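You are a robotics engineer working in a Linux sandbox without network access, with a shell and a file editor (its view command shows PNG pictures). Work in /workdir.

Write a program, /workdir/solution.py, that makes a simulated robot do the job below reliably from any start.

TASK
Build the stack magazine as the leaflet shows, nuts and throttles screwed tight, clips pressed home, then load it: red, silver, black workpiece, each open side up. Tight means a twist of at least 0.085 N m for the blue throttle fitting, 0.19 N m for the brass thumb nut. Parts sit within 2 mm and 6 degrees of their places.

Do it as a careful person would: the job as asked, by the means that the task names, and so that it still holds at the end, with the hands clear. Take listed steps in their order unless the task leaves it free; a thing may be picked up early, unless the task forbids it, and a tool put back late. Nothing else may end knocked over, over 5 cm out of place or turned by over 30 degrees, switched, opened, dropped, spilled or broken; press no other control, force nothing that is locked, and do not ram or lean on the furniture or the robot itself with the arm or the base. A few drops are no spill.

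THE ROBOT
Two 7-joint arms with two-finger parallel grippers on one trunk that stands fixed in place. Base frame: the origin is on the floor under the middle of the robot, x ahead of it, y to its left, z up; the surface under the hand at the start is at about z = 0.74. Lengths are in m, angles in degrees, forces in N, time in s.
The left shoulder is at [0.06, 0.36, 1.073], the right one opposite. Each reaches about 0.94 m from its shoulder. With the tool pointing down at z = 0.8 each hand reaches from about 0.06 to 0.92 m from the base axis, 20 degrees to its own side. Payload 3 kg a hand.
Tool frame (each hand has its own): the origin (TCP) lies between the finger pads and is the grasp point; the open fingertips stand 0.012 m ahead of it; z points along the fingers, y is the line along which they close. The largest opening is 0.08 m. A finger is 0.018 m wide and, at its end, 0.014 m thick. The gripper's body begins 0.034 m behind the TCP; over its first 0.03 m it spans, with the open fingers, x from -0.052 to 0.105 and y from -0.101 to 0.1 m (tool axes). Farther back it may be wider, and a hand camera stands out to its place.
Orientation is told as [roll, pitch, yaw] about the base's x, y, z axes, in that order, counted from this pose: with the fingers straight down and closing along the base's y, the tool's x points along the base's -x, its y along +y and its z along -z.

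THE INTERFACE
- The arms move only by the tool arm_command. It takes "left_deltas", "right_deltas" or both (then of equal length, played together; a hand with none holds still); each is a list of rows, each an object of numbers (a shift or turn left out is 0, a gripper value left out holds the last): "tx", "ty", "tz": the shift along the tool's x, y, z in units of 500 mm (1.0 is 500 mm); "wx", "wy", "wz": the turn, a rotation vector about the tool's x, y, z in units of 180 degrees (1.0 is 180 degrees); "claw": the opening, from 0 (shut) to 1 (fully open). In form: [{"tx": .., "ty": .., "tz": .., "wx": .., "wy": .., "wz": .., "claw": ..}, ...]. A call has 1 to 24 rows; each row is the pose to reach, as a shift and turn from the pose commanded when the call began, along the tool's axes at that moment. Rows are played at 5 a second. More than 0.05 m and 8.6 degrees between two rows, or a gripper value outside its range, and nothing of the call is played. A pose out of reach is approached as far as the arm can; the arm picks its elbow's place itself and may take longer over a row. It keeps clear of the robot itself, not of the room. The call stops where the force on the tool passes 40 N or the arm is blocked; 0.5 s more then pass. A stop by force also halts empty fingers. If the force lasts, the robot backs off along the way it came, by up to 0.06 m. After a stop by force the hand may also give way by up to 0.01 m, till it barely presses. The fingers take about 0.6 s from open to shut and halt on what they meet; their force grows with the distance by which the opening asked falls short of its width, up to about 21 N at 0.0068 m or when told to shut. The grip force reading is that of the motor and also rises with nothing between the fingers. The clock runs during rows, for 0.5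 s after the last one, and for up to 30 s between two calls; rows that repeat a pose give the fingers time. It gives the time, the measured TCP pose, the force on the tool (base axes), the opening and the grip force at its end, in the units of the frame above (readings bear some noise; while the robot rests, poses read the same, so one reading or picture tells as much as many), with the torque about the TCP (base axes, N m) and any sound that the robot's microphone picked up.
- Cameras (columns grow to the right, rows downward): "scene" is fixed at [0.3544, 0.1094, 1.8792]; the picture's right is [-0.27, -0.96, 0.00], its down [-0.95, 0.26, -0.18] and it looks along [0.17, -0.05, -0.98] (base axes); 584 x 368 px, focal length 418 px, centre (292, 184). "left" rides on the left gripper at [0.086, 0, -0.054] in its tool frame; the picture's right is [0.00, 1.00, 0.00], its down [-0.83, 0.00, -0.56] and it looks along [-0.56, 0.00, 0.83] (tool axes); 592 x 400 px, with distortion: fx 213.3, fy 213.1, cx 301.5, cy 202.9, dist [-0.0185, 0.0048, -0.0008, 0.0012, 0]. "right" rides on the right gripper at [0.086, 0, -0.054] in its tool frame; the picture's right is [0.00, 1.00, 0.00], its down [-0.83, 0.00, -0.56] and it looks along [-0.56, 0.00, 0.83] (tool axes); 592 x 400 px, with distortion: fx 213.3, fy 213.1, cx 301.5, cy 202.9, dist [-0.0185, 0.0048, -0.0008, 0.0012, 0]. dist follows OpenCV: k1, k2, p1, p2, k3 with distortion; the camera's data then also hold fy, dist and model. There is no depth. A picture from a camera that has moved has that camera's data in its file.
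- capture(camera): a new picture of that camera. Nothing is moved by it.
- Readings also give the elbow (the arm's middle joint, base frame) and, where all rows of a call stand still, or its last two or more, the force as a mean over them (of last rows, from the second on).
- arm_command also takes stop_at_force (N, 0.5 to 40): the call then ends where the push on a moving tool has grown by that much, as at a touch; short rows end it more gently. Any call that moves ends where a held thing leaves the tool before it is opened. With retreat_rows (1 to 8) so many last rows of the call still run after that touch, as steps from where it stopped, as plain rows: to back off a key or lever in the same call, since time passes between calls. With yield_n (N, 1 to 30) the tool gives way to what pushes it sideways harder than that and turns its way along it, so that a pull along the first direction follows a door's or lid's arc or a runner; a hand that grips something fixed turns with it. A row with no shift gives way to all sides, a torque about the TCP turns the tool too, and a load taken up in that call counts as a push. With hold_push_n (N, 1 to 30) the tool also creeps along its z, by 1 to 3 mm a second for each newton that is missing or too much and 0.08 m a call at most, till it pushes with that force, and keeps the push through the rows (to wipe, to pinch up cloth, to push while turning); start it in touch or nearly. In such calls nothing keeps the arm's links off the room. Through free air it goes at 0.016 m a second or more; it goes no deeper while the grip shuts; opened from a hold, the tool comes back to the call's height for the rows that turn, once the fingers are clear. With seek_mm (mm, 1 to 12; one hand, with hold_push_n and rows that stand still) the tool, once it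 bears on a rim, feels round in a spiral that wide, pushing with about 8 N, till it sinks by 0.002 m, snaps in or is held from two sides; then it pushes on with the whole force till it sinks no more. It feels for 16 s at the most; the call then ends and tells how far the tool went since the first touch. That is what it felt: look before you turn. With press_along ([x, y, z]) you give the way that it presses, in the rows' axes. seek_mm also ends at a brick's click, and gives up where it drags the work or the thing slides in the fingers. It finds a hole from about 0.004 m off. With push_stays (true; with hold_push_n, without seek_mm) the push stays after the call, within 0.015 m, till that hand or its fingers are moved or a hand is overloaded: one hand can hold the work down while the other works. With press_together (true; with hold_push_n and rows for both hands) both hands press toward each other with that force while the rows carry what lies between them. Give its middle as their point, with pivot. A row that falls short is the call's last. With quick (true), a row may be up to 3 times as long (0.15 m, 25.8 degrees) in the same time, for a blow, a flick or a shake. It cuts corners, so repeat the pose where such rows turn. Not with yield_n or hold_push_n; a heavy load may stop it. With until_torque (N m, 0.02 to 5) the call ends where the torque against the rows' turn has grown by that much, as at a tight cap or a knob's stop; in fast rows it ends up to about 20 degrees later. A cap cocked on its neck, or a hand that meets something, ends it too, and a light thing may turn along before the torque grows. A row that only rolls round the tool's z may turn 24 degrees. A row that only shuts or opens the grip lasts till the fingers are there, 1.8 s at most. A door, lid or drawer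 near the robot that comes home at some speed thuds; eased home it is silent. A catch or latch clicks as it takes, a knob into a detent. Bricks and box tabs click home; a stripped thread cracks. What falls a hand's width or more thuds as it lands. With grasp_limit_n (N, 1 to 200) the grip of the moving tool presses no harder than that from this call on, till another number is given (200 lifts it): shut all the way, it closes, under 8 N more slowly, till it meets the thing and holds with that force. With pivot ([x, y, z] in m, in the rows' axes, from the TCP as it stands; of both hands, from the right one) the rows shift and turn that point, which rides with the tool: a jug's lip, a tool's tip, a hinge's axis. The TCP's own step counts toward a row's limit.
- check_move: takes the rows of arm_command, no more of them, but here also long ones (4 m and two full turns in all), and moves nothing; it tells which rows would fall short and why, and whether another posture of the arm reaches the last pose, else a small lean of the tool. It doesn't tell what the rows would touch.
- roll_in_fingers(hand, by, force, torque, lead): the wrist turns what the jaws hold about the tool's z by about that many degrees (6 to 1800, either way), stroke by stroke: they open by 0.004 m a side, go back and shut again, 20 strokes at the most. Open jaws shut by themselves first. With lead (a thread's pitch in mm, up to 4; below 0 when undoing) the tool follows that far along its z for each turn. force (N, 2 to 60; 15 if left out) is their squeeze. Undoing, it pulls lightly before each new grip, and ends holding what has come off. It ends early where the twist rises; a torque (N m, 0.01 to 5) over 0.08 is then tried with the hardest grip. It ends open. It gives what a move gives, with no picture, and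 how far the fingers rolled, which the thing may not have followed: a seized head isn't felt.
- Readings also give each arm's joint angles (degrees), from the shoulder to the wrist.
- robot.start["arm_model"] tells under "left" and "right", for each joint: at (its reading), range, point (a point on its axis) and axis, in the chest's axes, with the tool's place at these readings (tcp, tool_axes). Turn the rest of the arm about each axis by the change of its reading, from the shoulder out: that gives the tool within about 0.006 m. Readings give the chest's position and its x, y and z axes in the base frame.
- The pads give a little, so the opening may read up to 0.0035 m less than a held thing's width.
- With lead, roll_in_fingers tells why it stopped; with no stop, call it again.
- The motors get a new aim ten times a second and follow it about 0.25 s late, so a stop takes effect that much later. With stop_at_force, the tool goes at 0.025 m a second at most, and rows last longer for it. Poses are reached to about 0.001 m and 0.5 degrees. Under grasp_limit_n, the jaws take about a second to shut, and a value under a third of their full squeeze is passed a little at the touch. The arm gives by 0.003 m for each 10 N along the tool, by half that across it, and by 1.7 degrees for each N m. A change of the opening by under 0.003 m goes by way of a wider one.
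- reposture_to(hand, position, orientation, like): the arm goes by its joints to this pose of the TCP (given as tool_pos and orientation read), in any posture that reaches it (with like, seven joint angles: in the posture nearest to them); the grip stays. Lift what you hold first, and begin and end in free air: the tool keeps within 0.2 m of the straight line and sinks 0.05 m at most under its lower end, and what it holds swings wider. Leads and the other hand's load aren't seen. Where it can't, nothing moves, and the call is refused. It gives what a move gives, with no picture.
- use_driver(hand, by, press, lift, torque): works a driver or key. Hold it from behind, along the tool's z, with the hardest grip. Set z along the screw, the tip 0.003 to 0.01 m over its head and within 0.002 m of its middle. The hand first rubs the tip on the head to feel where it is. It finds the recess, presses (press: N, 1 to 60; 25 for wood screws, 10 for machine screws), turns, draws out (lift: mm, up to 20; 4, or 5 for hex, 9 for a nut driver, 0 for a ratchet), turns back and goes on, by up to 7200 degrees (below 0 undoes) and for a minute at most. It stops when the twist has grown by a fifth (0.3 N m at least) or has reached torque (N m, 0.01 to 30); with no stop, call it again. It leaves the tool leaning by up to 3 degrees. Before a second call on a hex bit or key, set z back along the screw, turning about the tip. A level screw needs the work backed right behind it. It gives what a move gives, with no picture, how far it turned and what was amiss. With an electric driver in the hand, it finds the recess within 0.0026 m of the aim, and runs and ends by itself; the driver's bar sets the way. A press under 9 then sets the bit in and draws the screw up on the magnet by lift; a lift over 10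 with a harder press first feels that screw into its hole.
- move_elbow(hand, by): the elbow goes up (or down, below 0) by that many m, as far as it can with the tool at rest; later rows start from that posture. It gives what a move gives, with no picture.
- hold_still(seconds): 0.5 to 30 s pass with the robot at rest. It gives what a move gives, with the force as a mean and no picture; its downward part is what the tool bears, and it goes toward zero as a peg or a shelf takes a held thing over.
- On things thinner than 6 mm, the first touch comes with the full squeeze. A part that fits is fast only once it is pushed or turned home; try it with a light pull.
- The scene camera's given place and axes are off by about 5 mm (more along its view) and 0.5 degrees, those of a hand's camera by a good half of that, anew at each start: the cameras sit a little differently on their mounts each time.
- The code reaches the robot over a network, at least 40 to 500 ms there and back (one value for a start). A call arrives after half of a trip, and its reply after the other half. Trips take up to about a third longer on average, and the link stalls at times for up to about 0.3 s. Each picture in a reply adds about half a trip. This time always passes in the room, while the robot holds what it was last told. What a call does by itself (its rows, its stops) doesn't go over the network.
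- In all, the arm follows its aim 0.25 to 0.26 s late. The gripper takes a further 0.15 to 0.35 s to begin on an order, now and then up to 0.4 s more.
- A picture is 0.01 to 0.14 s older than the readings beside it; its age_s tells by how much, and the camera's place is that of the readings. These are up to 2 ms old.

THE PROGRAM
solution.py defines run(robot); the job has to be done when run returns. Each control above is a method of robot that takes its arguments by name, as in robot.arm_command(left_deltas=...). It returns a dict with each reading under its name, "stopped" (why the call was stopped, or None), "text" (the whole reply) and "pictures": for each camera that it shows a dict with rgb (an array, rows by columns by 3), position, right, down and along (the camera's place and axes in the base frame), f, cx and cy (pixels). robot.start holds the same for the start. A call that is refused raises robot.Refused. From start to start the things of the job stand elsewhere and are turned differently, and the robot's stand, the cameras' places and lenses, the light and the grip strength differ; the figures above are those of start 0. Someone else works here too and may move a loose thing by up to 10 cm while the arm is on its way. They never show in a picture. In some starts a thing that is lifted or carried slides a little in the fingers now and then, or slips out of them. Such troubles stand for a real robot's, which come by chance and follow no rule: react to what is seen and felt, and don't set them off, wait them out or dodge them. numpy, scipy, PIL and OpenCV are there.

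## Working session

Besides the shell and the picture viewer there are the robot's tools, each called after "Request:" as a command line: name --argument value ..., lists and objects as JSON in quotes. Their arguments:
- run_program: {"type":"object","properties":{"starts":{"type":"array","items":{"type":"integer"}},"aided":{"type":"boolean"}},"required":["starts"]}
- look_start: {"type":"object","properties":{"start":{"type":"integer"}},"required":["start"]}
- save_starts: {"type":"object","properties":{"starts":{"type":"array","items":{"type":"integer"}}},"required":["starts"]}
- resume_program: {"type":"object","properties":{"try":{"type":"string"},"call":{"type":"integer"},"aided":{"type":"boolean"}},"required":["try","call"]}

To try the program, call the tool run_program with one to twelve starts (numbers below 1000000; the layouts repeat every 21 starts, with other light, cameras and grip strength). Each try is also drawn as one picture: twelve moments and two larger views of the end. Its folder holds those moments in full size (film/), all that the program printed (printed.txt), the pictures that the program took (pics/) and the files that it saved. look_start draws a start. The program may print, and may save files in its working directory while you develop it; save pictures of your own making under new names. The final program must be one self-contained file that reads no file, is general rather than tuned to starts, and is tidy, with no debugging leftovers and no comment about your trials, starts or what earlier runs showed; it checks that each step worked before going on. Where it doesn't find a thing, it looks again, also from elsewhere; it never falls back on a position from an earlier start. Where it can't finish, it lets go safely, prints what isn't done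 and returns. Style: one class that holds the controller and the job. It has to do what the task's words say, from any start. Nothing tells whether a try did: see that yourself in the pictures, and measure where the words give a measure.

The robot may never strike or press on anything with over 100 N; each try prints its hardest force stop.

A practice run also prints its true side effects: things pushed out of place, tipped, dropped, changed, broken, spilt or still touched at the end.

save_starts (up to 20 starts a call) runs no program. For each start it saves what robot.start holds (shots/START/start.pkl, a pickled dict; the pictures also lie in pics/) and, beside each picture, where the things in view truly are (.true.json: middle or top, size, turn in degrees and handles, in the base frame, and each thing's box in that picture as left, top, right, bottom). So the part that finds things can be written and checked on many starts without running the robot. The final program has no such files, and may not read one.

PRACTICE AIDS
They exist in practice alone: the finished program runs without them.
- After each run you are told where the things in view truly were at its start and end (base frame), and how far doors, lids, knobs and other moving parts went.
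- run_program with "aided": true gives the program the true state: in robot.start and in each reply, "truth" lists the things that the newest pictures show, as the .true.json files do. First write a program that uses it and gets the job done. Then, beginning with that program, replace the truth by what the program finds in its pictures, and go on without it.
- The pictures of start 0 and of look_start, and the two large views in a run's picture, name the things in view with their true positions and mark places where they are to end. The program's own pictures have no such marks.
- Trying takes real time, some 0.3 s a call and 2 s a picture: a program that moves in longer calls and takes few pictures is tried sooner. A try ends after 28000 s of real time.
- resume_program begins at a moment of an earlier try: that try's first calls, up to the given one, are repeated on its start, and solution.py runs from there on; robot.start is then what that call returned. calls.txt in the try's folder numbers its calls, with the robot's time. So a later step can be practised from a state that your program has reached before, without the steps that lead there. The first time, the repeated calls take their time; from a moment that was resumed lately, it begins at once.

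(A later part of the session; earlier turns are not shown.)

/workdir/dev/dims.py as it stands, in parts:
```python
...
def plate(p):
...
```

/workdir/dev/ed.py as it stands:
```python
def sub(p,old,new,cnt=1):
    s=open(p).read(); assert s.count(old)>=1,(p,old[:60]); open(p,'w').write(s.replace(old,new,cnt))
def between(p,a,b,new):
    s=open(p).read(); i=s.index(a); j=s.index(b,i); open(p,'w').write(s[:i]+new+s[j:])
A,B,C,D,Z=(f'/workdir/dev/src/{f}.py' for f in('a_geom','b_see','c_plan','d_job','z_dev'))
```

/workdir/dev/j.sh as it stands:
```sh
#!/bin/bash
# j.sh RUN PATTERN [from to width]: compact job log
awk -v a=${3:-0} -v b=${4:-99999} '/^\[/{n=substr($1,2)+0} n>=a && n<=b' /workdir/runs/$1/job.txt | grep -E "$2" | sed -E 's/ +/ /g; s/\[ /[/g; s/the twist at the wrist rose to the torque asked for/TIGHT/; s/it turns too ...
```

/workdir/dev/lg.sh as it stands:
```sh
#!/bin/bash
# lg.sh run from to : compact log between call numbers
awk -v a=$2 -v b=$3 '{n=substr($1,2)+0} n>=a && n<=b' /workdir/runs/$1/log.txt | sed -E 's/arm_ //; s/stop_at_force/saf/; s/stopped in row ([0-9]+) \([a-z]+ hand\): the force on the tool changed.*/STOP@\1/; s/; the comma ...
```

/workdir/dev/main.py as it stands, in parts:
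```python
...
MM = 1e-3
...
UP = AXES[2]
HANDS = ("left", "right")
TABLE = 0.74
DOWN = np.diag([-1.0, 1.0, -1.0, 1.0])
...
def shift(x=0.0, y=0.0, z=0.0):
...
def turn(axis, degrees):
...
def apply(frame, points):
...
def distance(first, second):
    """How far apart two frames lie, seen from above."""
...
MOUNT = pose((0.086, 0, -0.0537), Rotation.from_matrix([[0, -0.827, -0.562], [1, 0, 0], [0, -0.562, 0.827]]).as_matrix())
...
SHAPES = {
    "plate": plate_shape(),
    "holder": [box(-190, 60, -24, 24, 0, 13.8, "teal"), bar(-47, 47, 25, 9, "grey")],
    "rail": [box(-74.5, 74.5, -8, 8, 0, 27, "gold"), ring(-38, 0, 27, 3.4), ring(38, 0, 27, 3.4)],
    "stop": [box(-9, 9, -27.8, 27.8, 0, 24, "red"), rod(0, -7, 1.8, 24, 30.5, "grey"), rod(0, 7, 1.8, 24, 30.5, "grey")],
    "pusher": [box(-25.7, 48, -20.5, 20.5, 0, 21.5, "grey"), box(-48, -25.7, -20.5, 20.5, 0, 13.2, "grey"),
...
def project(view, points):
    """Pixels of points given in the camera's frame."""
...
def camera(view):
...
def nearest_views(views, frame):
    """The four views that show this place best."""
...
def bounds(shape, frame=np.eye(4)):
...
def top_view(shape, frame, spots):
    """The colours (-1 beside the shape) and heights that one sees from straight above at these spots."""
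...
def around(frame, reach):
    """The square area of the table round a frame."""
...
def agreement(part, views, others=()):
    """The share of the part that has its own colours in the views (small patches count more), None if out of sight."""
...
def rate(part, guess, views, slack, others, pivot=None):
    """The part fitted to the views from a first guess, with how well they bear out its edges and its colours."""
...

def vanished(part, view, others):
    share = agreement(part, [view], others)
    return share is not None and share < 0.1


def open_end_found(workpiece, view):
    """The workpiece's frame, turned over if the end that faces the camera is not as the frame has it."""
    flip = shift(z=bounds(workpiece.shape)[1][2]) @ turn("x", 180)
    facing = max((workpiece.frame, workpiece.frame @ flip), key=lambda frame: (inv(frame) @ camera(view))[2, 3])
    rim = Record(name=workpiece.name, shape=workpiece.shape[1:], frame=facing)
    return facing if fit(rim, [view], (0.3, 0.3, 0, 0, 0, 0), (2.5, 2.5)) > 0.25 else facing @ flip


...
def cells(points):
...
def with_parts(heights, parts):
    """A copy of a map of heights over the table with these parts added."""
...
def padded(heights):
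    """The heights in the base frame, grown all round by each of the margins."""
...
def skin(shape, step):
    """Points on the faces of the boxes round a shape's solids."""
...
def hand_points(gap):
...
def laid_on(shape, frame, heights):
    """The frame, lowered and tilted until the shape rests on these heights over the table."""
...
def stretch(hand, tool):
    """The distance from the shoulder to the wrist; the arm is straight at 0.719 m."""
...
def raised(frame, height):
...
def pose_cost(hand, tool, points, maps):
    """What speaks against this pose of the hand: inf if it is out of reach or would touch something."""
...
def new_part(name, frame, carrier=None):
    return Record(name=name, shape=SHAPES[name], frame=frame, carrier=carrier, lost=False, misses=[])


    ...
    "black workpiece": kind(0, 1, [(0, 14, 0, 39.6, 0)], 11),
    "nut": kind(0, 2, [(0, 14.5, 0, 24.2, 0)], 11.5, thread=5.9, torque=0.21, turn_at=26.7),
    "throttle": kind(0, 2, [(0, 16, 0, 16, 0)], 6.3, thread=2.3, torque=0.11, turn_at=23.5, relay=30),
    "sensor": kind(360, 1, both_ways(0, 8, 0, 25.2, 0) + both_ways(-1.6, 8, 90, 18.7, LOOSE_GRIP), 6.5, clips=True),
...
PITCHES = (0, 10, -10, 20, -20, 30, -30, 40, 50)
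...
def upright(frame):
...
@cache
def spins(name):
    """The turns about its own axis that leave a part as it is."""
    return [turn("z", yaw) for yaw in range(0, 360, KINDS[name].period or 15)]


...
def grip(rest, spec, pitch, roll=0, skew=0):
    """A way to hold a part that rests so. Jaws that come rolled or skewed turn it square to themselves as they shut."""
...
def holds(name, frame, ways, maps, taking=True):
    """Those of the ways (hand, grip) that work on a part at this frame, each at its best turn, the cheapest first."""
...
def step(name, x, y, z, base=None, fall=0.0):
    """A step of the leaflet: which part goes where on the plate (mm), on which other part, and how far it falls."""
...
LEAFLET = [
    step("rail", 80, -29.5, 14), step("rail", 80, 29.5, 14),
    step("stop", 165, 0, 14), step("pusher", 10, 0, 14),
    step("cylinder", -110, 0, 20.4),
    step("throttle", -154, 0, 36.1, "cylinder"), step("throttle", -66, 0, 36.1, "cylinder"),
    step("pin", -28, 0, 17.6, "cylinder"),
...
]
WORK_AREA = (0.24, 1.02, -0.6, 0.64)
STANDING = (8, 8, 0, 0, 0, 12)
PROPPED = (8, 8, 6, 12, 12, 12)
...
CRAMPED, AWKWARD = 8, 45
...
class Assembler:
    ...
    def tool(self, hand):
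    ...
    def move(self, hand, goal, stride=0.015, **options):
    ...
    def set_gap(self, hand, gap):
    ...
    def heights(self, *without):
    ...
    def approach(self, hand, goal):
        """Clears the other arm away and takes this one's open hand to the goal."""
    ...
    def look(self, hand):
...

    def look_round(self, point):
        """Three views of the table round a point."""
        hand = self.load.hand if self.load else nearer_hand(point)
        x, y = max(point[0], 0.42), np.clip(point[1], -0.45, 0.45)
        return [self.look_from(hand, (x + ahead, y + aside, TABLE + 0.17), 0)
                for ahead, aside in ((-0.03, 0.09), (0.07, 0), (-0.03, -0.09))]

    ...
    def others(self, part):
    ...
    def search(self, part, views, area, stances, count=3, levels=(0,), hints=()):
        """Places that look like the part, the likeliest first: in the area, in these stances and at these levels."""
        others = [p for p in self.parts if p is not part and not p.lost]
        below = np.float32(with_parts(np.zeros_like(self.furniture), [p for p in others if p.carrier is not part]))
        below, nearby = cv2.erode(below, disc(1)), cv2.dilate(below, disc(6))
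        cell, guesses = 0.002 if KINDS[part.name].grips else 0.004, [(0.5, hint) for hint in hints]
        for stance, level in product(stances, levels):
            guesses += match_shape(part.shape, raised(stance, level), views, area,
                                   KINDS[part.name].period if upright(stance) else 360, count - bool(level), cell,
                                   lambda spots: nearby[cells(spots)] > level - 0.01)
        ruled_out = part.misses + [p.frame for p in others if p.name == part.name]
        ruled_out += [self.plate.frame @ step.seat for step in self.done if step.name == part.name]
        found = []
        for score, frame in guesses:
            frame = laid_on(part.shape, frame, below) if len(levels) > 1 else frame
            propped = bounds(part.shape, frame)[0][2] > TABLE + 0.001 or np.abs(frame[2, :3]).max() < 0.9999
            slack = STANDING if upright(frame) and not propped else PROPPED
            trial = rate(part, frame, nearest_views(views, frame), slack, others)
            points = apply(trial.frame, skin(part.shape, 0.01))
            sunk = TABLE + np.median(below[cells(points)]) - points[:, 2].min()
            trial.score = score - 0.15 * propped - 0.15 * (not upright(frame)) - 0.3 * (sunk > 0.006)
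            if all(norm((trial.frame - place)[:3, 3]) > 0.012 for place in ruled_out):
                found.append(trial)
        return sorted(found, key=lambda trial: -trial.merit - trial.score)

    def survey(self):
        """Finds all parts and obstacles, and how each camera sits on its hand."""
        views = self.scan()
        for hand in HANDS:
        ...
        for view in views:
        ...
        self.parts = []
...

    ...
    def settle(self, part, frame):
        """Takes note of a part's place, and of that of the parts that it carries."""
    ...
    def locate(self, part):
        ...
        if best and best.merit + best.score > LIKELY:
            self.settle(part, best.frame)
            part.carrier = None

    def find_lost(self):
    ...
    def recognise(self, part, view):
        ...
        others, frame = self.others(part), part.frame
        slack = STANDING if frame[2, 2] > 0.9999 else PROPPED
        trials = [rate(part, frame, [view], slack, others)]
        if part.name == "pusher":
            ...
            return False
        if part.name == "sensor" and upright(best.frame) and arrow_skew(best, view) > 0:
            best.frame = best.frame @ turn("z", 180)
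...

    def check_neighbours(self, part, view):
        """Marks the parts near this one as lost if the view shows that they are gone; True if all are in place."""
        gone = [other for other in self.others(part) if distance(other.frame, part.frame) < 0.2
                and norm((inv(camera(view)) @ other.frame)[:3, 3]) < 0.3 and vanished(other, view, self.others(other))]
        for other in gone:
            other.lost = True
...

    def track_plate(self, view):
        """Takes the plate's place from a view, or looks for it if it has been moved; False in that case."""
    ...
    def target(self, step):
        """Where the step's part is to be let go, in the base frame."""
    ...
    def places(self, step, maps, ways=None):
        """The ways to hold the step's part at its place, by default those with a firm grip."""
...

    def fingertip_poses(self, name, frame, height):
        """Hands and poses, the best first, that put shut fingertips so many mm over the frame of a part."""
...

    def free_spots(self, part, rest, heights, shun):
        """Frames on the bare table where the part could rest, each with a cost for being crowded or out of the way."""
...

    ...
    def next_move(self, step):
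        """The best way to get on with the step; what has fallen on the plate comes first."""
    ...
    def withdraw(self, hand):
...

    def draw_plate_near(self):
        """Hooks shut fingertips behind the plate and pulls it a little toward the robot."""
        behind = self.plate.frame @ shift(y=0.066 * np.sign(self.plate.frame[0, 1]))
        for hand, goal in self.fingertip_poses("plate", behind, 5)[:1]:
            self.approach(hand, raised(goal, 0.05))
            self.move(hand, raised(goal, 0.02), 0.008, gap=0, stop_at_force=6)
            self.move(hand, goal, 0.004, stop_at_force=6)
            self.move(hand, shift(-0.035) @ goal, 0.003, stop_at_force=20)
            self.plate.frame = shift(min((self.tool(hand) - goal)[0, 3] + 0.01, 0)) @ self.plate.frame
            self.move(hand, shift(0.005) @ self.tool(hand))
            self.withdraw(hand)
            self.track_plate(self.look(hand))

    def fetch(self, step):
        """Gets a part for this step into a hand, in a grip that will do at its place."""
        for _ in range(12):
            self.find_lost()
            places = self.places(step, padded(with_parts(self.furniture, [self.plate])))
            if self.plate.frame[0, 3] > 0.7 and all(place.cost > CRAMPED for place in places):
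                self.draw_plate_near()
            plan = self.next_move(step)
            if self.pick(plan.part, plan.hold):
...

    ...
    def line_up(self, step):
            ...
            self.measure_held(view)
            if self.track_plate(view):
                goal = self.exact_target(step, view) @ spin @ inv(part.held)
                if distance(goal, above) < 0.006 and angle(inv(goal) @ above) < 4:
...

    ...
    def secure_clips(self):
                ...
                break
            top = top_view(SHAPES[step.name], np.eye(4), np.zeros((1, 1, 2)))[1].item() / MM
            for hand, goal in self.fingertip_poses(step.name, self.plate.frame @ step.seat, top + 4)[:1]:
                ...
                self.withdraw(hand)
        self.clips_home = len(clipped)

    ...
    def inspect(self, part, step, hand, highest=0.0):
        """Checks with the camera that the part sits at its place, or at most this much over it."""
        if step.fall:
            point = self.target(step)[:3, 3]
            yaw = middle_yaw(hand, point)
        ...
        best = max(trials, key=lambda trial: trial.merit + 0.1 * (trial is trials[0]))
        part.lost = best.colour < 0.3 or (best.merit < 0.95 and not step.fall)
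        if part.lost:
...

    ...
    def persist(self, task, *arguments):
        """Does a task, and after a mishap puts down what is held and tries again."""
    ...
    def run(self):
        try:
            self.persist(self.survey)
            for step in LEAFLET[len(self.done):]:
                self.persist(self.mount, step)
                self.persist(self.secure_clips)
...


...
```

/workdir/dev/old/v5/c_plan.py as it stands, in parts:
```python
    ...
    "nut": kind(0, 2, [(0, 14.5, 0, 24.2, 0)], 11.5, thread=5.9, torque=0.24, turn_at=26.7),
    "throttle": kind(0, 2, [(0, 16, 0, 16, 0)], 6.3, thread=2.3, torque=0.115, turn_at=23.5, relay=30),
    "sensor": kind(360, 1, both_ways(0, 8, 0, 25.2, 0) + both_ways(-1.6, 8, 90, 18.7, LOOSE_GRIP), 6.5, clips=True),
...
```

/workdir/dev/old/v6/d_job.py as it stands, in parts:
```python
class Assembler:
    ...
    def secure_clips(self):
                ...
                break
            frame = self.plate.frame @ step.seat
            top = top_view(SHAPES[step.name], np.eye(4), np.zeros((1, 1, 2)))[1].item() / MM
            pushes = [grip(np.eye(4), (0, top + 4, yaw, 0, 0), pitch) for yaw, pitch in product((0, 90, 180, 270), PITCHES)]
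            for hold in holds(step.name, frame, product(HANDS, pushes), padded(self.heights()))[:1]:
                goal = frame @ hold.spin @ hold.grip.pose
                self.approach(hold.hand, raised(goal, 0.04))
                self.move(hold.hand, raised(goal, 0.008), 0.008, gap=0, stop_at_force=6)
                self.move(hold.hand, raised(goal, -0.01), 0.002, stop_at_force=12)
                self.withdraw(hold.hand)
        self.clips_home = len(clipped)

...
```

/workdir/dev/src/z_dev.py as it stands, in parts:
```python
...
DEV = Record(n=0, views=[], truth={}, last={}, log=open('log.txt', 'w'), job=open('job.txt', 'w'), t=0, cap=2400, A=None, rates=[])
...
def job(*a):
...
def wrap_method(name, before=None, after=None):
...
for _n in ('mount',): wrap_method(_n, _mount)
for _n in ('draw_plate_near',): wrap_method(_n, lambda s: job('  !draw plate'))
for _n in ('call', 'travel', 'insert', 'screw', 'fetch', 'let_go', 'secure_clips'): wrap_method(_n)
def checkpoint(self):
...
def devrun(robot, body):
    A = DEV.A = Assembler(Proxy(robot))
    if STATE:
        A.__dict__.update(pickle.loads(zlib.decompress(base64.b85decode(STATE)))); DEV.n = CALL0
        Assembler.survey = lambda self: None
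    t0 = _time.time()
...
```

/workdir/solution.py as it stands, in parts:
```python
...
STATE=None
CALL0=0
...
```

```bash
cd /workdir/dev; for s in 23 24 26 27 29 33 36 37 39 40; do ./j.sh 020_start$s 'survey' | cut -c1-80; done; for s in 27 39; do echo $s; ./j.sh 020_start$s '!|release|inspect|seek|plan' 32 330 125 | head -24; done
```

```text
[32] survey lost: [] plate [699.8 -75. 737. ] -90
[32] survey lost: [] plate [787.6 -18.8 739.9] -83
[32] survey lost: [] plate [707. 33.8 738.7] -89
[32] survey lost: [] plate [742.2 -22.8 739.4] -83
[32] survey lost: [] plate [729.7 0.4 739. ] -89
[32] survey lost: [] plate [747.5 84.5 738.4] -91
[32] survey lost: [] plate [745.8 -21. 741.8] -91
[32] survey lost: [] plate [739.3 -49.6 740.5] -91
[32] survey lost: [] plate [718.4 -66.4 737.3] -90
[32] survey lost: [] plate [755.6 -2.7 740.7] -91
27
[32] plan rail [811.9 310.7 740. ] 95 l lean 20 x 0 slant 0 cost 9
[41] !not picked gap 27.2
[41] plan rail [812. 311.3 740. ] 95 l lean 20 x 0 slant 0 cost 9
[43] !not picked gap 79.8
[43] plan rail [655.9 233. 740. ] 23 l lean 20 x 0 slant 0 cost 9
[57] seek [[-.0026, .0014, 0.0]] sank
[57] release off [-2.6 0.9 -0.1]
[61] inspect rail s0.85 c0.99 d [-0.9 -0.4 -0.7 0.5 -0.1 -0.1]
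[61] plan rail [815.7 260. 740. ] 94 l lean 0 x 0 slant 0 cost 15 -> [640. 40. 740.] 90
[63] !not picked gap 80.2
[63] plan rail [818. 229.9 740. ] 94 l lean 0 x -25 slant 0 cost 17 -> [620. 40. 740.] 120
[77] plan rail [619.9 40.4 740. ] -60 r lean 0 x 0 slant 0 cost 4
[92] seek [[-.0047, -.0021, -.0004]]
[92] release off [-4.3 -1.6 -0.1]
[96] inspect rail s0.90 c0.98 d [-0.8 -0.5 -0.1 0.9 0.4 -0. ]
[96] plan stop [593.3 145.8 740. ] 75 r lean 0 x 0 slant 0 cost 5
[109] release off [0.4 0.6 -0.3]
[113] inspect stop s0.81 c0.84 d [-0.6 0.1 -0.5 0.4 0.8 -0.5]
[113] plan pusher [909. 299.8 740. ] 66 l lean 30 x 11 slant 0 cost 35 -> [600. 140. 740.] -60
[116] !unseen pusher s0.22 c0.87 d [0.2 -1.2 -0. 0. 0. -0.1]
[116] !not picked gap 80.1
[122] !located pusher [914. 309. 758.] 116 tilt 174 ['[913.1 308.7 740. ] -114 m0.85 s0.63 c0.92', '[914. 309. 758.] 116 tilt
[122] !! next_move no hand can get at the pusher
[122] !! next_move no hand can get at the pusher
39
[32] plan rail [797.7 227. 740. ] 83 l lean 20 x 0 slant 0 cost 9
[46] seek [[.0001, .0013, -0.0219]] sank
[47] seek [[.0004, .0002, -.0021]] sank
[47] release off [0.6 1.8 18.7]
[51] inspect rail s0.67 c1.00 #3 d [-1.4 0.9 15.7 -0.1 1. 3.3]
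[51] !! mount the rail does not sit home
[56] inspect rail s0.16 c0.87 #3 d [0.4 0.8 9.5 -0.3 1.5 -0.3]
[56] plan rail [926.5 251.8 740. ] 107 l lean 10 x -25 slant 27 cost 40 -> [620. 100. 740.] 90
[65] !stop row 9 (left hand): the held thing left the tool
[65] !! call the rail slipped out of the fingers
[71] !located rail [896.9 261.4 740. ] 128 ['[896.9 261.4 740. ] 128 m0.77 s0.77 c0.99', '[908.1 268.7 758.2] -52 tilt 120 m0
[71] plan rail [896.9 261.4 740. ] 128 l lean 20 x -25 slant 0 cost 22 -> [620. 60. 740.] 90
[85] plan rail [620.7 60.1 740. ] -90 r lean 0 x 0 slant 0 cost 3
[103] !located plate [718.6 -66.4 737.4] -90 ['[718.6 -66.4 737.4] -90 m0.59 s0.36 c0.79', '[875.9 -99.9 739.9] 87 m0.36 s0.1
[103] !plate plate s0.36 c0.79 d [0.2 -0.4 -2.6 -0.9 -0.1 -0.8]
[111] !located plate [718.6 -66.4 737.4] -90 ['[718.6 -66.4 737.4] -90 m0.61 s0.38 c0.79', '[878.1 -89.7 739.6] 88 tilt 4 m0.
[111] !plate plate s0.38 c0.79 d [0. -0. -2.6 -0.6 -0. -0.9]
[119] !located plate [718.7 -66.5 737.5] -90 ['[718.7 -66.5 737.5] -90 m0.63 s0.37 c0.79', '[874. -99.6 739.7] 87 tilt 2 m0.3
[119] !plate plate s0.37 c0.79 d [0.1 0. -2.5 -0.7 -0. -0.9]
[127] !located plate [718.7 -66.4 737.7] -90 ['[718.7 -66.4 737.7] -90 m0.61 s0.38 c0.79', '[874.8 -99.6 739.2] 87 m0.36 s0.1
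[127] !plate plate s0.38 c0.79 d [-0. 0.1 -2.3 -0.6 -0. -0.9]
[127] !! line_up the rail could not be lined up
[135] plan rail [619.7 99.8 740. ] 90 r lean 0 x 0 slant 0 cost 2
[150] !located plate [718.6 -66.3 737.7] -90 ['[718.6 -66.3 737.7] -90 m0.64 s0.40 c0.82', '[874.6 -99.6 740.2] 87 tilt 2 m0.
```

```bash
cd /workdir/dev; for s in 29 33 37; do echo $s; ./j.sh 020_start$s '!|release off .* [0-9][0-9]\.|plan' 32 800 118 | grep -v 'plate' | grep -v "slant 0 cost [0-9]$" | head -$([ $s = 29 ] && echo 36 || echo 14); done
```

```text
29
[50] plan rail [810.2 297.2 740. ] 96 l lean 0 x 0 slant 0 cost 15 -> [600. 200. 740.] 120
[52] !neighbours gone ['cylinder']
[52] !not picked gap 80.1
[58] !located cylinder [663.6 398.7 740. ] 6 ['[663.6 398.7 740. ] 6 m1.08 s0.46 c0.91', '[663.4 398.6 761.8] 7 tilt 1
[58] plan rail [810.5 297.1 740. ] 96 l lean 0 x 0 slant 0 cost 15 -> [600. 200. 740.] 120
[60] !neighbours gone ['cylinder']
[60] !not picked gap 80.1
[66] !located cylinder [663.5 398.8 740. ] 6 ['[663.5 398.8 740. ] 6 m1.09 s0.48 c0.91', '[663.3 398.7 762. ] 6 tilt 1
[66] plan rail [810.6 297.1 740. ] 96 l lean 0 x 0 slant 0 cost 15 -> [600. 200. 740.] 120
[68] !neighbours gone ['cylinder']
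[68] !not picked gap 80.1
[74] !located cylinder [663.6 398.7 740. ] 6 ['[663.6 398.7 740. ] 6 m1.09 s0.48 c0.92', '[663.4 398.6 762. ] 9 tilt 1
[74] plan rail [810.8 297.1 740. ] 96 l lean 0 x 0 slant 0 cost 15 -> [600. 200. 740.] 120
[76] !neighbours gone ['cylinder']
[76] !not picked gap 80.1
[82] !located cylinder [663.5 398.7 740. ] 6 ['[663.5 398.7 740. ] 6 m1.09 s0.48 c0.91', '[663.4 398.6 761.9] 3 tilt 1
[82] plan rail [810.6 297.3 740. ] 96 l lean 0 x 0 slant 0 cost 15 -> [600. 200. 740.] 120
[115] plan stop [557.6 347.6 740. ] 155 l lean 0 x 0 slant 0 cost 17 -> [520. 20. 740.] 30
[153] plan pusher [904.1 310.8 740. ] -108 l lean 20 x 11 slant 0 cost 30
[200] !not picked gap 27.2
[202] !unseen throttle s0.13 c.00 #1 d [46.6 -8.9 -0. -0. 0. 0. ]
[202] !not picked gap 79.6
[208] !located throttle [568.6 137.4 750.3] 26 tilt 95 ['[568.6 137.4 750.3] 26 tilt 95 m0.65 s0.51 c0.56', '[574.8 13
[235] plan throttle [568.6 137.4 750.3] 26 tilt 95 l lean 5 x -10 slant 0 cost 66 -> [584.8 131.3 748. ] 30 tilt 90
[249] plan throttle [584.2 131.5 750.9] 60 tilt 90 l lean 26 x -8 slant 0 cost 13
[251] !unseen throttle s0.30 c0.52 #1 d [3.9 5.3 1.6 7.2 8.3 -0. ]
[251] !not picked gap 79.5
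[277] !located throttle [589.7 141.6 775.2] -163 tilt 176 ['[580.9 136.9 749.7] 30 tilt 94 m0.70 s0.51 c0.65', '[580.9
[277] plan throttle [589.7 141.6 775.2] -163 tilt 176 l lean 32 x 4 slant 0 cost 44 -> [544.8 111.3 757. ] -150 tilt 9
[280] !unseen throttle s0.13 c0.41 #1 d [-16.4 -20.4 3.1 -6.2 -4.8 -119.5]
[280] !not picked gap 79.5
[305] !located throttle [473.9 -50.8 774.7] -117 tilt 175 ['[580.8 137.3 749. ] 30 tilt 92 m0.69 s0.51 c0.65', '[581.1
[305] plan throttle [473.9 -50.8 774.7] -117 tilt 175 r lean 16 x 0 slant 0 cost 70 -> [520. -20. 775.] 0 tilt 180
[308] !unseen throttle s0.04 c0.62 #1 d [-18.9 -41.9 0. 16.3 -7. -179. ]
[308] !not picked gap 79.3
[333] !located throttle [580.3 -67.3 788.7] -151 tilt 138 ['[581.1 136.2 749.2] 32 tilt 93 m0.54 s0.60 c0.51', '[580.9
33
[35] !unseen rail s0.13 c0.64 #1 d [-34.6 -34.7 0. -0. -0. -2.7]
[35] !not picked gap 80.2
[41] !located rail [855.6 345.6 740. ] 5 ['[855.6 345.6 740. ] 5 m0.96 s0.72 c0.99', '[754.8 381.7 766.5] 88 tilt 4 m0
[56] release off [0.7 1.2 27.2]
[60] plan rail [754.6 382.2 740. ] 89 l lean 10 x -45 slant 0 cost 28 -> [520. 140. 740.] 90
[147] !reposture left
[177] !reposture right
[207] !! line_up the rail could not be lined up
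[297] !reposture right
[324] !! line_up the rail could not be lined up
[337] !reposture left
[438] !reposture right
[465] !! line_up the rail could not be lined up
[543] !reposture left
37
[32] plan rail [751.7 227.7 740. ] 74 l lean 20 x 0 slant 0 cost 10
[47] release off [-1. 0.7 28. ]
[51] plan rail [909.6 234.7 740. ] 174 l lean 20 x -25 slant 0 cost 22 -> [500. 100. 740.] 90
[76] !stop row 8 (right hand): the held thing left the tool
[76] !! call the rail slipped out of the fingers
[84] !located rail [529. 102.9 748.6] -74 tilt 92 ['[529. 102.9 748.6] -74 tilt 92 m0.94 s0.75 c1.00', '[517.4 99.4 74
[84] plan rail [529. 102.9 748.6] -74 tilt 92 l lean 2 x 0 slant 0 cost 45 -> [713.3 211.7 748. ] 30 tilt 90
[98] plan rail [713.5 212.3 748. ] 30 tilt 90 l lean 26 x -0 slant 0 cost 22 -> [633.3 151.7 814.5] 120 tilt 90
[113] plan rail [632.9 151.3 814.5] 120 tilt 90 r lean 56 x -4 slant 0 cost 26 -> [500. 160. 740.] -90
[168] !reach [' reach, approached as far as the arm can: row 4 (row 4: the arm is stretched; short by 0.01 m and 2.0 d
[172] !reposture right
[174] !reach ['reach, approached as far as the arm can: row 2 (row 2: the arm is stretched; short by .009 m and 0.0 de
[178] !reposture right
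[180] !reach [' reach, approached as far as the arm can: row 2 (row 2: the arm is stretched; short by 0.01 m and 0.0 d
```

```bash
cd /workdir/dev; export OMP_NUM_THREADS=1 OPENBLAS_NUM_THREADS=1; python sv.py 020_start29:52 020_start29:251:150,100,446,300:2 020_start29:196 020_start27:116; ./lg.sh 020_start29 195 200 150
```

```text
[195] 496s l 2 saf: 10,gap: 27.0 at [497.7 95. 797.9] [0.2 -0.2 -15. ] F [-0.2,0.4,0.2] M [-0.02,0.03,-0.01] gap 27.0 0.0 | q 
[196] 497s l 5 saf: 6 at [496.8 94.3 775.4] [0.2 -0.2 -15. ] F [-0.2,0.3,0.5] M [-0.02,-0.02,0.03] gap 27.0 0.1 | q 
[197] 498s l 3 saf: 6 at [496.8 94.5 767.2] [-0.4 0.1 -15. ] F [-0.6,-0.2,0.1] M [-0.02,0.02,0.01] gap 27.0 0.0 | q 
[198] 500s l 1 gap: 0.0 at [496.9 94.4 767.3] [-0.4 0.1 -15. ] F [-0.3,-0.1,0.2] M [0.0,0.0,0.02] gap 0.0 23.7 | q 
[199] 501s l 1 gap: 27.0 at [496.8 94.5 767.3] [-0.4 0.1 -15. ] F [1.0,-0.2,0.4] M [0.01,0.03,-0.01] gap 27.2 0.0 | q 
[200] 502s l 4 at [497.3 94.2 828.3] [-0.4 0.1 -14.9] F [-0.5,0.6,-0.5] M [0.02,0.02,0.02] gap 27.2 0.0 | q 
[200] ## !not picked gap 27.2
[200] ## plan throttle [497.5 94.4 740. ] 0 l lean 0 x 0 slant 0 cost 2 
```

View /workdir/v/m.png

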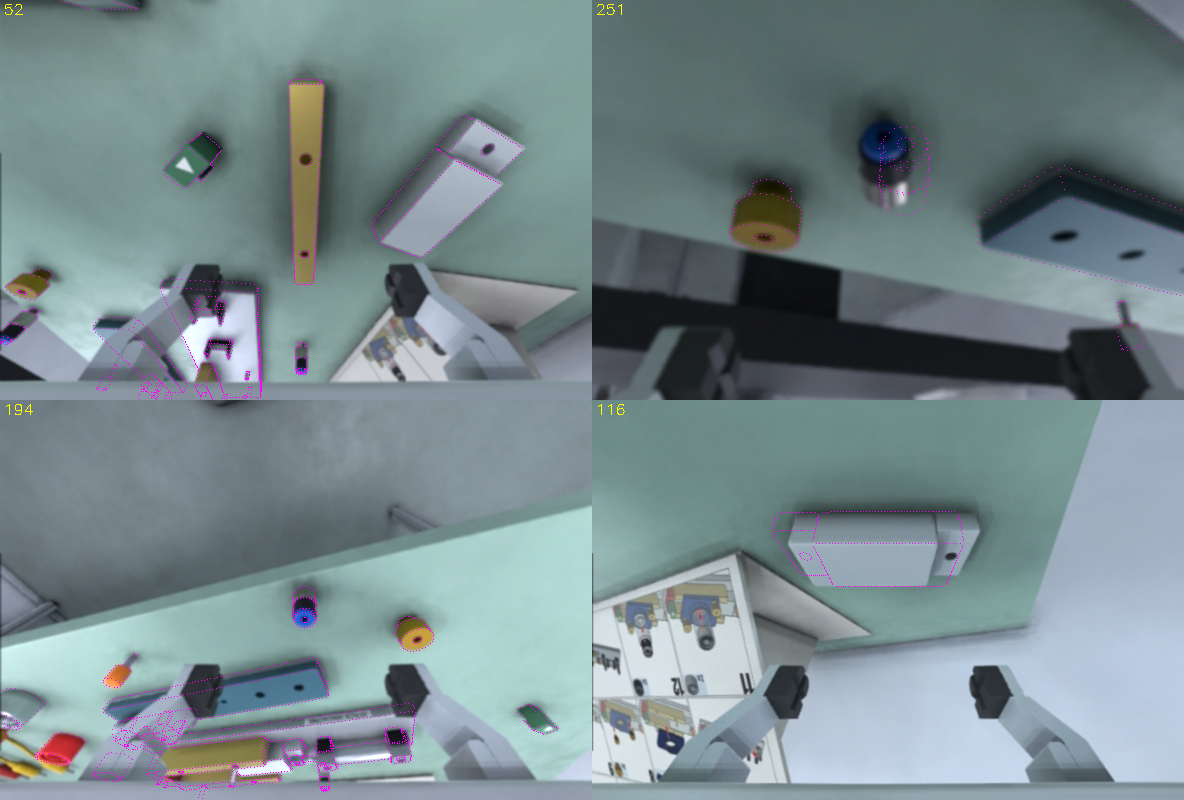

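```bash
cd /workdir/dev; python - <<'E'
from ed import *
between(D,"        ruled_out = part.misses + [p.frame","    def survey(",'''        if part.name in ("pusher", "sensor"):
            guesses += [(score, turned_about(part.shape, frame)) for score, frame in guesses]
        taken = [p.frame for p in others if p.name == part.name]
        taken += [self.plate.frame @ step.seat for step in self.done if step.name == part.name]
        found = []
        for score, guess in guesses:
            frame = laid_on(part.shape, guess, below) if len(levels) > 1 else guess
            propped = len(levels) > 1 and (bounds(part.shape, frame)[0][2] > TABLE + 0.001 or np.abs(frame[2, :3]).max() < 0.9999)
            trial = rate(part, frame, nearest_views(views, frame), PROPPED if propped else slack_of(frame), others)
            points = apply(trial.frame, skin(part.shape, 0.01))
            sunk = TABLE + np.median(below[cells(points)]) - points[:, 2].min() > 0.006
            misses = sum(norm((trial.frame - place)[:3, 3]) < 0.008 for place in part.misses)
            trial.score = score - 0.15 * (int(propped) + (not upright(frame)) + 2 * sunk + misses)
            if all(norm((trial.frame - place)[:3, 3]) > 0.012 for place in taken):
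                found.append(trial)
        return sorted(found, key=lambda trial: -trial.merit - trial.score)

''')
sub(C,'''@cache
def spins(name):''','''def slack_of(frame):
    return STANDING if frame[2, 2] > 0.9999 else PROPPED


def turned_about(shape, frame):
    """The frame after half a turn about the upright through the shape's middle."""
    middle = shift(*apply(frame, np.mean(bounds(shape), 0)))
    return middle @ turn("z", 180) @ inv(middle) @ frame


@cache
def spins(name):''')
between(D,"        slack = STANDING if frame[2, 2] > 0.9999 else PROPPED\n        trials","        if part.name == \"sensor\" and upright",'''        kept = rate(part, frame, [view], slack_of(frame), others)
        nearby = self.search(part, [view], around(frame, 0.05), [shift(*-frame[:2, 3], -TABLE) @ frame], 1)
        best = max([kept] + [trial for trial in nearby if trial.merit > kept.merit + 0.1], key=lambda trial: trial.merit)
        if best.support < (0.4 if upright(frame) else 0.25) or best.colour < 0.3:
            part.lost = True
            part.misses.append(frame)
            return False
''')
between(B,"def vanished(","def open_end_found",'''def vanished(part, view, others):
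    """Whether the part's place is close and wholly in the picture, and shows nothing of its colours."""
    corners = apply(inv(camera(view)) @ part.frame, np.array(list(product(*zip(*bounds(part.shape))))))
    pixels = project(view, corners)
    if norm(corners.mean(0)) > 0.3 or np.any(pixels < 0) or np.any(pixels > view.labels.shape[::-1]):
        return False
    share = agreement(part, [view], others)
    return share is not None and share < 0.1


''')
between(D,"        gone = [other for other in self.others(part)","        for other in gone",'''        gone = [other for other in self.others(part) if distance(other.frame, part.frame) < 0.2
                and not other.confirmed and vanished(other, view, self.others(other))]
''')
sub(C,"lost=False, misses=[])","lost=False, confirmed=False, misses=[])")
sub(D,'''            self.settle(part, best.frame)
            part.carrier = None''','''            part.confirmed = distance(part.frame, best.frame) < 0.005
            part.carrier = part.carrier if part.confirmed else None
            self.settle(part, best.frame)''')
sub(D,"part.lost = best.colour < 0.3 or (best.merit < 0.95 and not step.fall)","part.lost = best.colour < 0.3 or (best.support < 0.4 and not step.fall)")
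between(D,"        if step.fall:\n            point = self.target","        self.track_plate(view)\n        seat, others",'''        view = self.look_down(hand, self.target(step)[:3, 3] + 0.114 * UP) if step.fall else self.look(hand)
''')
sub(D,'''    def look_round(''','''    def look_down(self, hand, point):
        """A view with the camera itself at this point and the fingers straight down."""
        tools = [shift(*point) @ turn("z", yaw) @ DOWN @ shift(*-MOUNT[:3, 3]) for yaw in range(0, 360, 15)]
        maps = padded(self.heights())
        self.approach(hand, min(tools, key=lambda tool: (pose_cost(hand, tool, hand_points(0.08), maps), stretch(hand, tool))))
        return self.look(hand)

    def look_round(''')
between(D,"    def draw_plate_near(","    def fetch(",'''    def draw_plate_near(self):
        """Pulls the bare plate toward the robot by a stud, as long as a hand would be cramped at one of its places."""
        for _ in range(2):
            maps = padded(with_parts(self.furniture, [self.plate]))
            if self.done or all(any(place.cost < CRAMPED for place in self.places(step, maps)) for step in LEAFLET):
                return
            stud = self.plate.frame @ shift(*STUD)
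            ways = [grip(np.eye(4), (0, 19, yaw, 12, 0), pitch) for yaw, pitch in product(range(0, 360, 45), PITCHES)]
            for hold in holds("plate", stud, product(HANDS, ways), padded(self.heights()))[:1]:
                hand, goal = hold.hand, stud @ hold.grip.pose
                self.approach(hand, raised(goal, 0.06))
                self.move(hand, goal, 0.005, gap=hold.grip.gap, stop_at_force=6)
                self.set_gap(hand, 0)
                self.move(hand, shift(-0.022) @ self.tool(hand), 0.003, stop_at_force=25)
                self.plate.frame = shift(*(self.tool(hand) - goal)[:2, 3]) @ self.plate.frame
                self.set_gap(hand, hold.grip.gap)
                self.withdraw(hand)
                self.plate.lost = True
                self.find_lost()

''')
between(D,"            places = self.places(step, padded(with_parts(self.furniture, [self.plate])))\n","            plan = self.next_move(step)","")
sub(D,"            self.persist(self.survey)\n","            self.persist(self.survey)\n            self.persist(self.draw_plate_near)\n")
sub(C,"WORK_AREA =","STUD = (0.042, -0.0295, 0)\nWORK_AREA =")
sub(C,"torque=0.21,","torque=0.22,"); sub(C,"torque=0.11,","torque=0.115,")
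between(D,"    def fingertip_poses(","    def free_spots(","")
between(D,"            top = top_view(SHAPES[step.name]","        self.clips_home = len(clipped)",'''            frame = self.plate.frame @ step.seat
            top = top_view(SHAPES[step.name], np.eye(4), np.zeros((1, 1, 2)))[1].item() / MM
            pushes = [grip(np.eye(4), (0, top + 4, yaw, 0, 0), pitch) for yaw, pitch in product((0, 90, 180, 270), PITCHES)]
            for hold in holds(step.name, frame, product(HANDS, pushes), padded(self.heights()))[:1]:
                goal = frame @ hold.spin @ hold.grip.pose
                self.approach(hold.hand, raised(goal, 0.04))
                self.move(hold.hand, raised(goal, 0.008), 0.008, gap=0, stop_at_force=6)
                self.move(hold.hand, raised(goal, -0.01), 0.002, stop_at_force=12)
                self.withdraw(hold.hand)
''')
sub(Z,"for _n in ('draw_plate_near',): wrap_method(_n, lambda s: job('  !draw plate'))\n","")
sub(Z,"    if STATE:\n        A.__dict__.update(pickle.loads(zlib.decompress(base64.b85decode(STATE)))); DEV.n = CALL0","    if STATE:\n        A.__dict__.update(pickle.loads(zlib.decompress(base64.b85decode(STATE)))); DEV.n = CALL0\n        for p in A.parts: p.__dict__.setdefault('confirmed', False)")
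E
./j.sh 020_start36 'pop|snap|== (6|7) ' 0 999 100 | head; ./j.sh 020_start40 '.' 190 235 110 | grep -v plate | head -20; for s in 29 36 40; do ./j.sh 020_start$s 'seek|release' | awk '{printf "%s ", $0} END {print ""}' | sed -E 's/\[[0-9]+\] //g; s/release off/R/g' | cut -c1-600; done
```

```text
[180] heard snap
[222] == 6 throttle t=558
[253] roll 2.0 2 [735.4 43. 801.8] TIGHT pop
[260] heard snap
[262] == 7 pin t=730
[311] seek [[-.0003, .0016, -.0009]] sank snap
[329] heard snap
[345] heard snap
[192] release off [-0.5 -0. 2.6]
[196] inspect throttle s0.65 c0.82 d [0.1 0.3 0.2 0. 0.3 0. ]
[201] roll 720.0 6 [755.2 61.7 800.4] pop
[204] !! screw the throttle did not come tight
[204] == 6 throttle t=613
[207] inspect throttle s0.68 c0.82 #1 d [0.9 0.1 -1.3 0. 0.6 0. ]
[210] heard snap
[217] roll 345.0 5 [755.2 62.1 799.8] TIGHT
[218] roll 2.0 2 [755.2 62.2 799.8] TIGHT
[224] probe
[225] roll 2.0 2 [754.9 62.6 799. ] TIGHT
[229] inspect throttle s0.68 c0.83 d [0.6 -0. -0.6 -0.2 0.3 -0. ]
[229] == 7 pin t=711
[229] plan pin [678.3 110.6 740. ] 0 l lean 0 x 0 slant 0 cost 10
[231] see pin s0.73 c0.76 d [0.4 0.3 -0. 0. -0. 0. ]
seek [[-.0057, .0017, -.0003]] sank R [-5.1 1.3 -0.5] seek [[-.003, -.003, -.0008]] R [-2.8 -2.7 -0.2] seek [[.0028, .0003, -.0048]] R [1. -0.5 -1.8] seek [[.0009, .0036, -.0001]] R [0.6 -0.5 0.6] seek [[-.0003, .0005, -.0008]] sank snap R [0. 0.3 1.3] R [-0.2 0.3 3.3] seek [[.0015, -.0007, .0005]] sank pop R [1.7 -0.7 3.4] R [0.5 -0.1 1.4] R [0.4 0.4 -0.7] R [-0.1 0.3 1.7] R [0. 0.5 1.3] R [-0.1 0.5 -0.3] R [-0.1 -0. 6.7] R [-0.3 -0.1 6.5] R [-0.2 -0.7 -0.2] R [-0.7 0.4 -0. ] R [-1. -0. -0.8] R [0.2 0.6 0.5] 
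R [0. -0.6 -0.8] seek [[-.0012, -.0013, -.0001]] sank R [-1.4 -0.8 -0. ] seek [[-.0027, .0008, -.0002]] R [-2. 0.9 -0.6] R [0.4 1. -0.5] R [-0.3 -0.6 -0.6] R [0.3 -1.2 1.4] R [-0.7 -0.3 1.4] seek [[-.0005, -.0005, -.0053]] sank seek [[-.0007, .001, -.0085]] sank R [-0.4 -1. 0.9] seek [[-.0003, .0016, -.0009]] sank snap R [0.4 1.6 -0.7] R [-0.5 -0.4 -1.1] R [-0.1 -0.7 -1. ] seek [[-.0015, .0028, -0.0201]] sank R [-1.4 1.6 -0.7] seek [[-.0017, .0002, -.0048]] sank R [-1.7 1.3 4.7] R [-0.4 0.7 6.3] seek [[-.0011, -.0001, -.0005]] R [-1.7 0.1 -1. ] R [-0.2 -0.7 -0.3] R [0.2 -0.1 -0.1] R [-0.5 -0.2
seek [[.0001, -.0031, -0.0473]] sank R [0.7 -3. -0.8] seek [[.0007, .0007, 0.0]] sank R [0.8 0.6 -0. ] seek [[-.0021, -.0014, 0.0]] R [-0.5 -1.4 -1.5] seek [[.0016, -.0006, -0.0271]] sank R [0.3 -0.4 -0.5] seek [[-.001, -.0011, -.0038]] sank snap R [-0.3 -0.9 0.4] R [-0.4 0.3 3.5] R [-0.5 -0. 2.6] seek [[-.0011, .0004, -.0076]] sank R [-0.4 -0.3 0.5] R [0.3 0.4 -1.6] R [-0. 0.2 0.8] R [-0.6 -0.4 0.1] R [0.9 0.4 -0.2] R [0.3 1. 5.7] R [0.3 -0.4 5.3] seek [[-.0004, -.0002, -0.0106]] sank R [0.1 -0.6 -0.3] R [0.3 -0.8 -0.2] R [-0.2 0.1 0. ] R [-0.5 -0.4 -0.3] 
```

```bash
cd /workdir/dev; export OMP_NUM_THREADS=1 OPENBLAS_NUM_THREADS=1; python mk.py; wc -l src/*.py ../solution.py
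```

```text
   248 src/a_geom.py
   282 src/b_see.py
   425 src/c_plan.py
   710 src/d_job.py
   122 src/z_dev.py
  1665 ../solution.py
  3452 total
```

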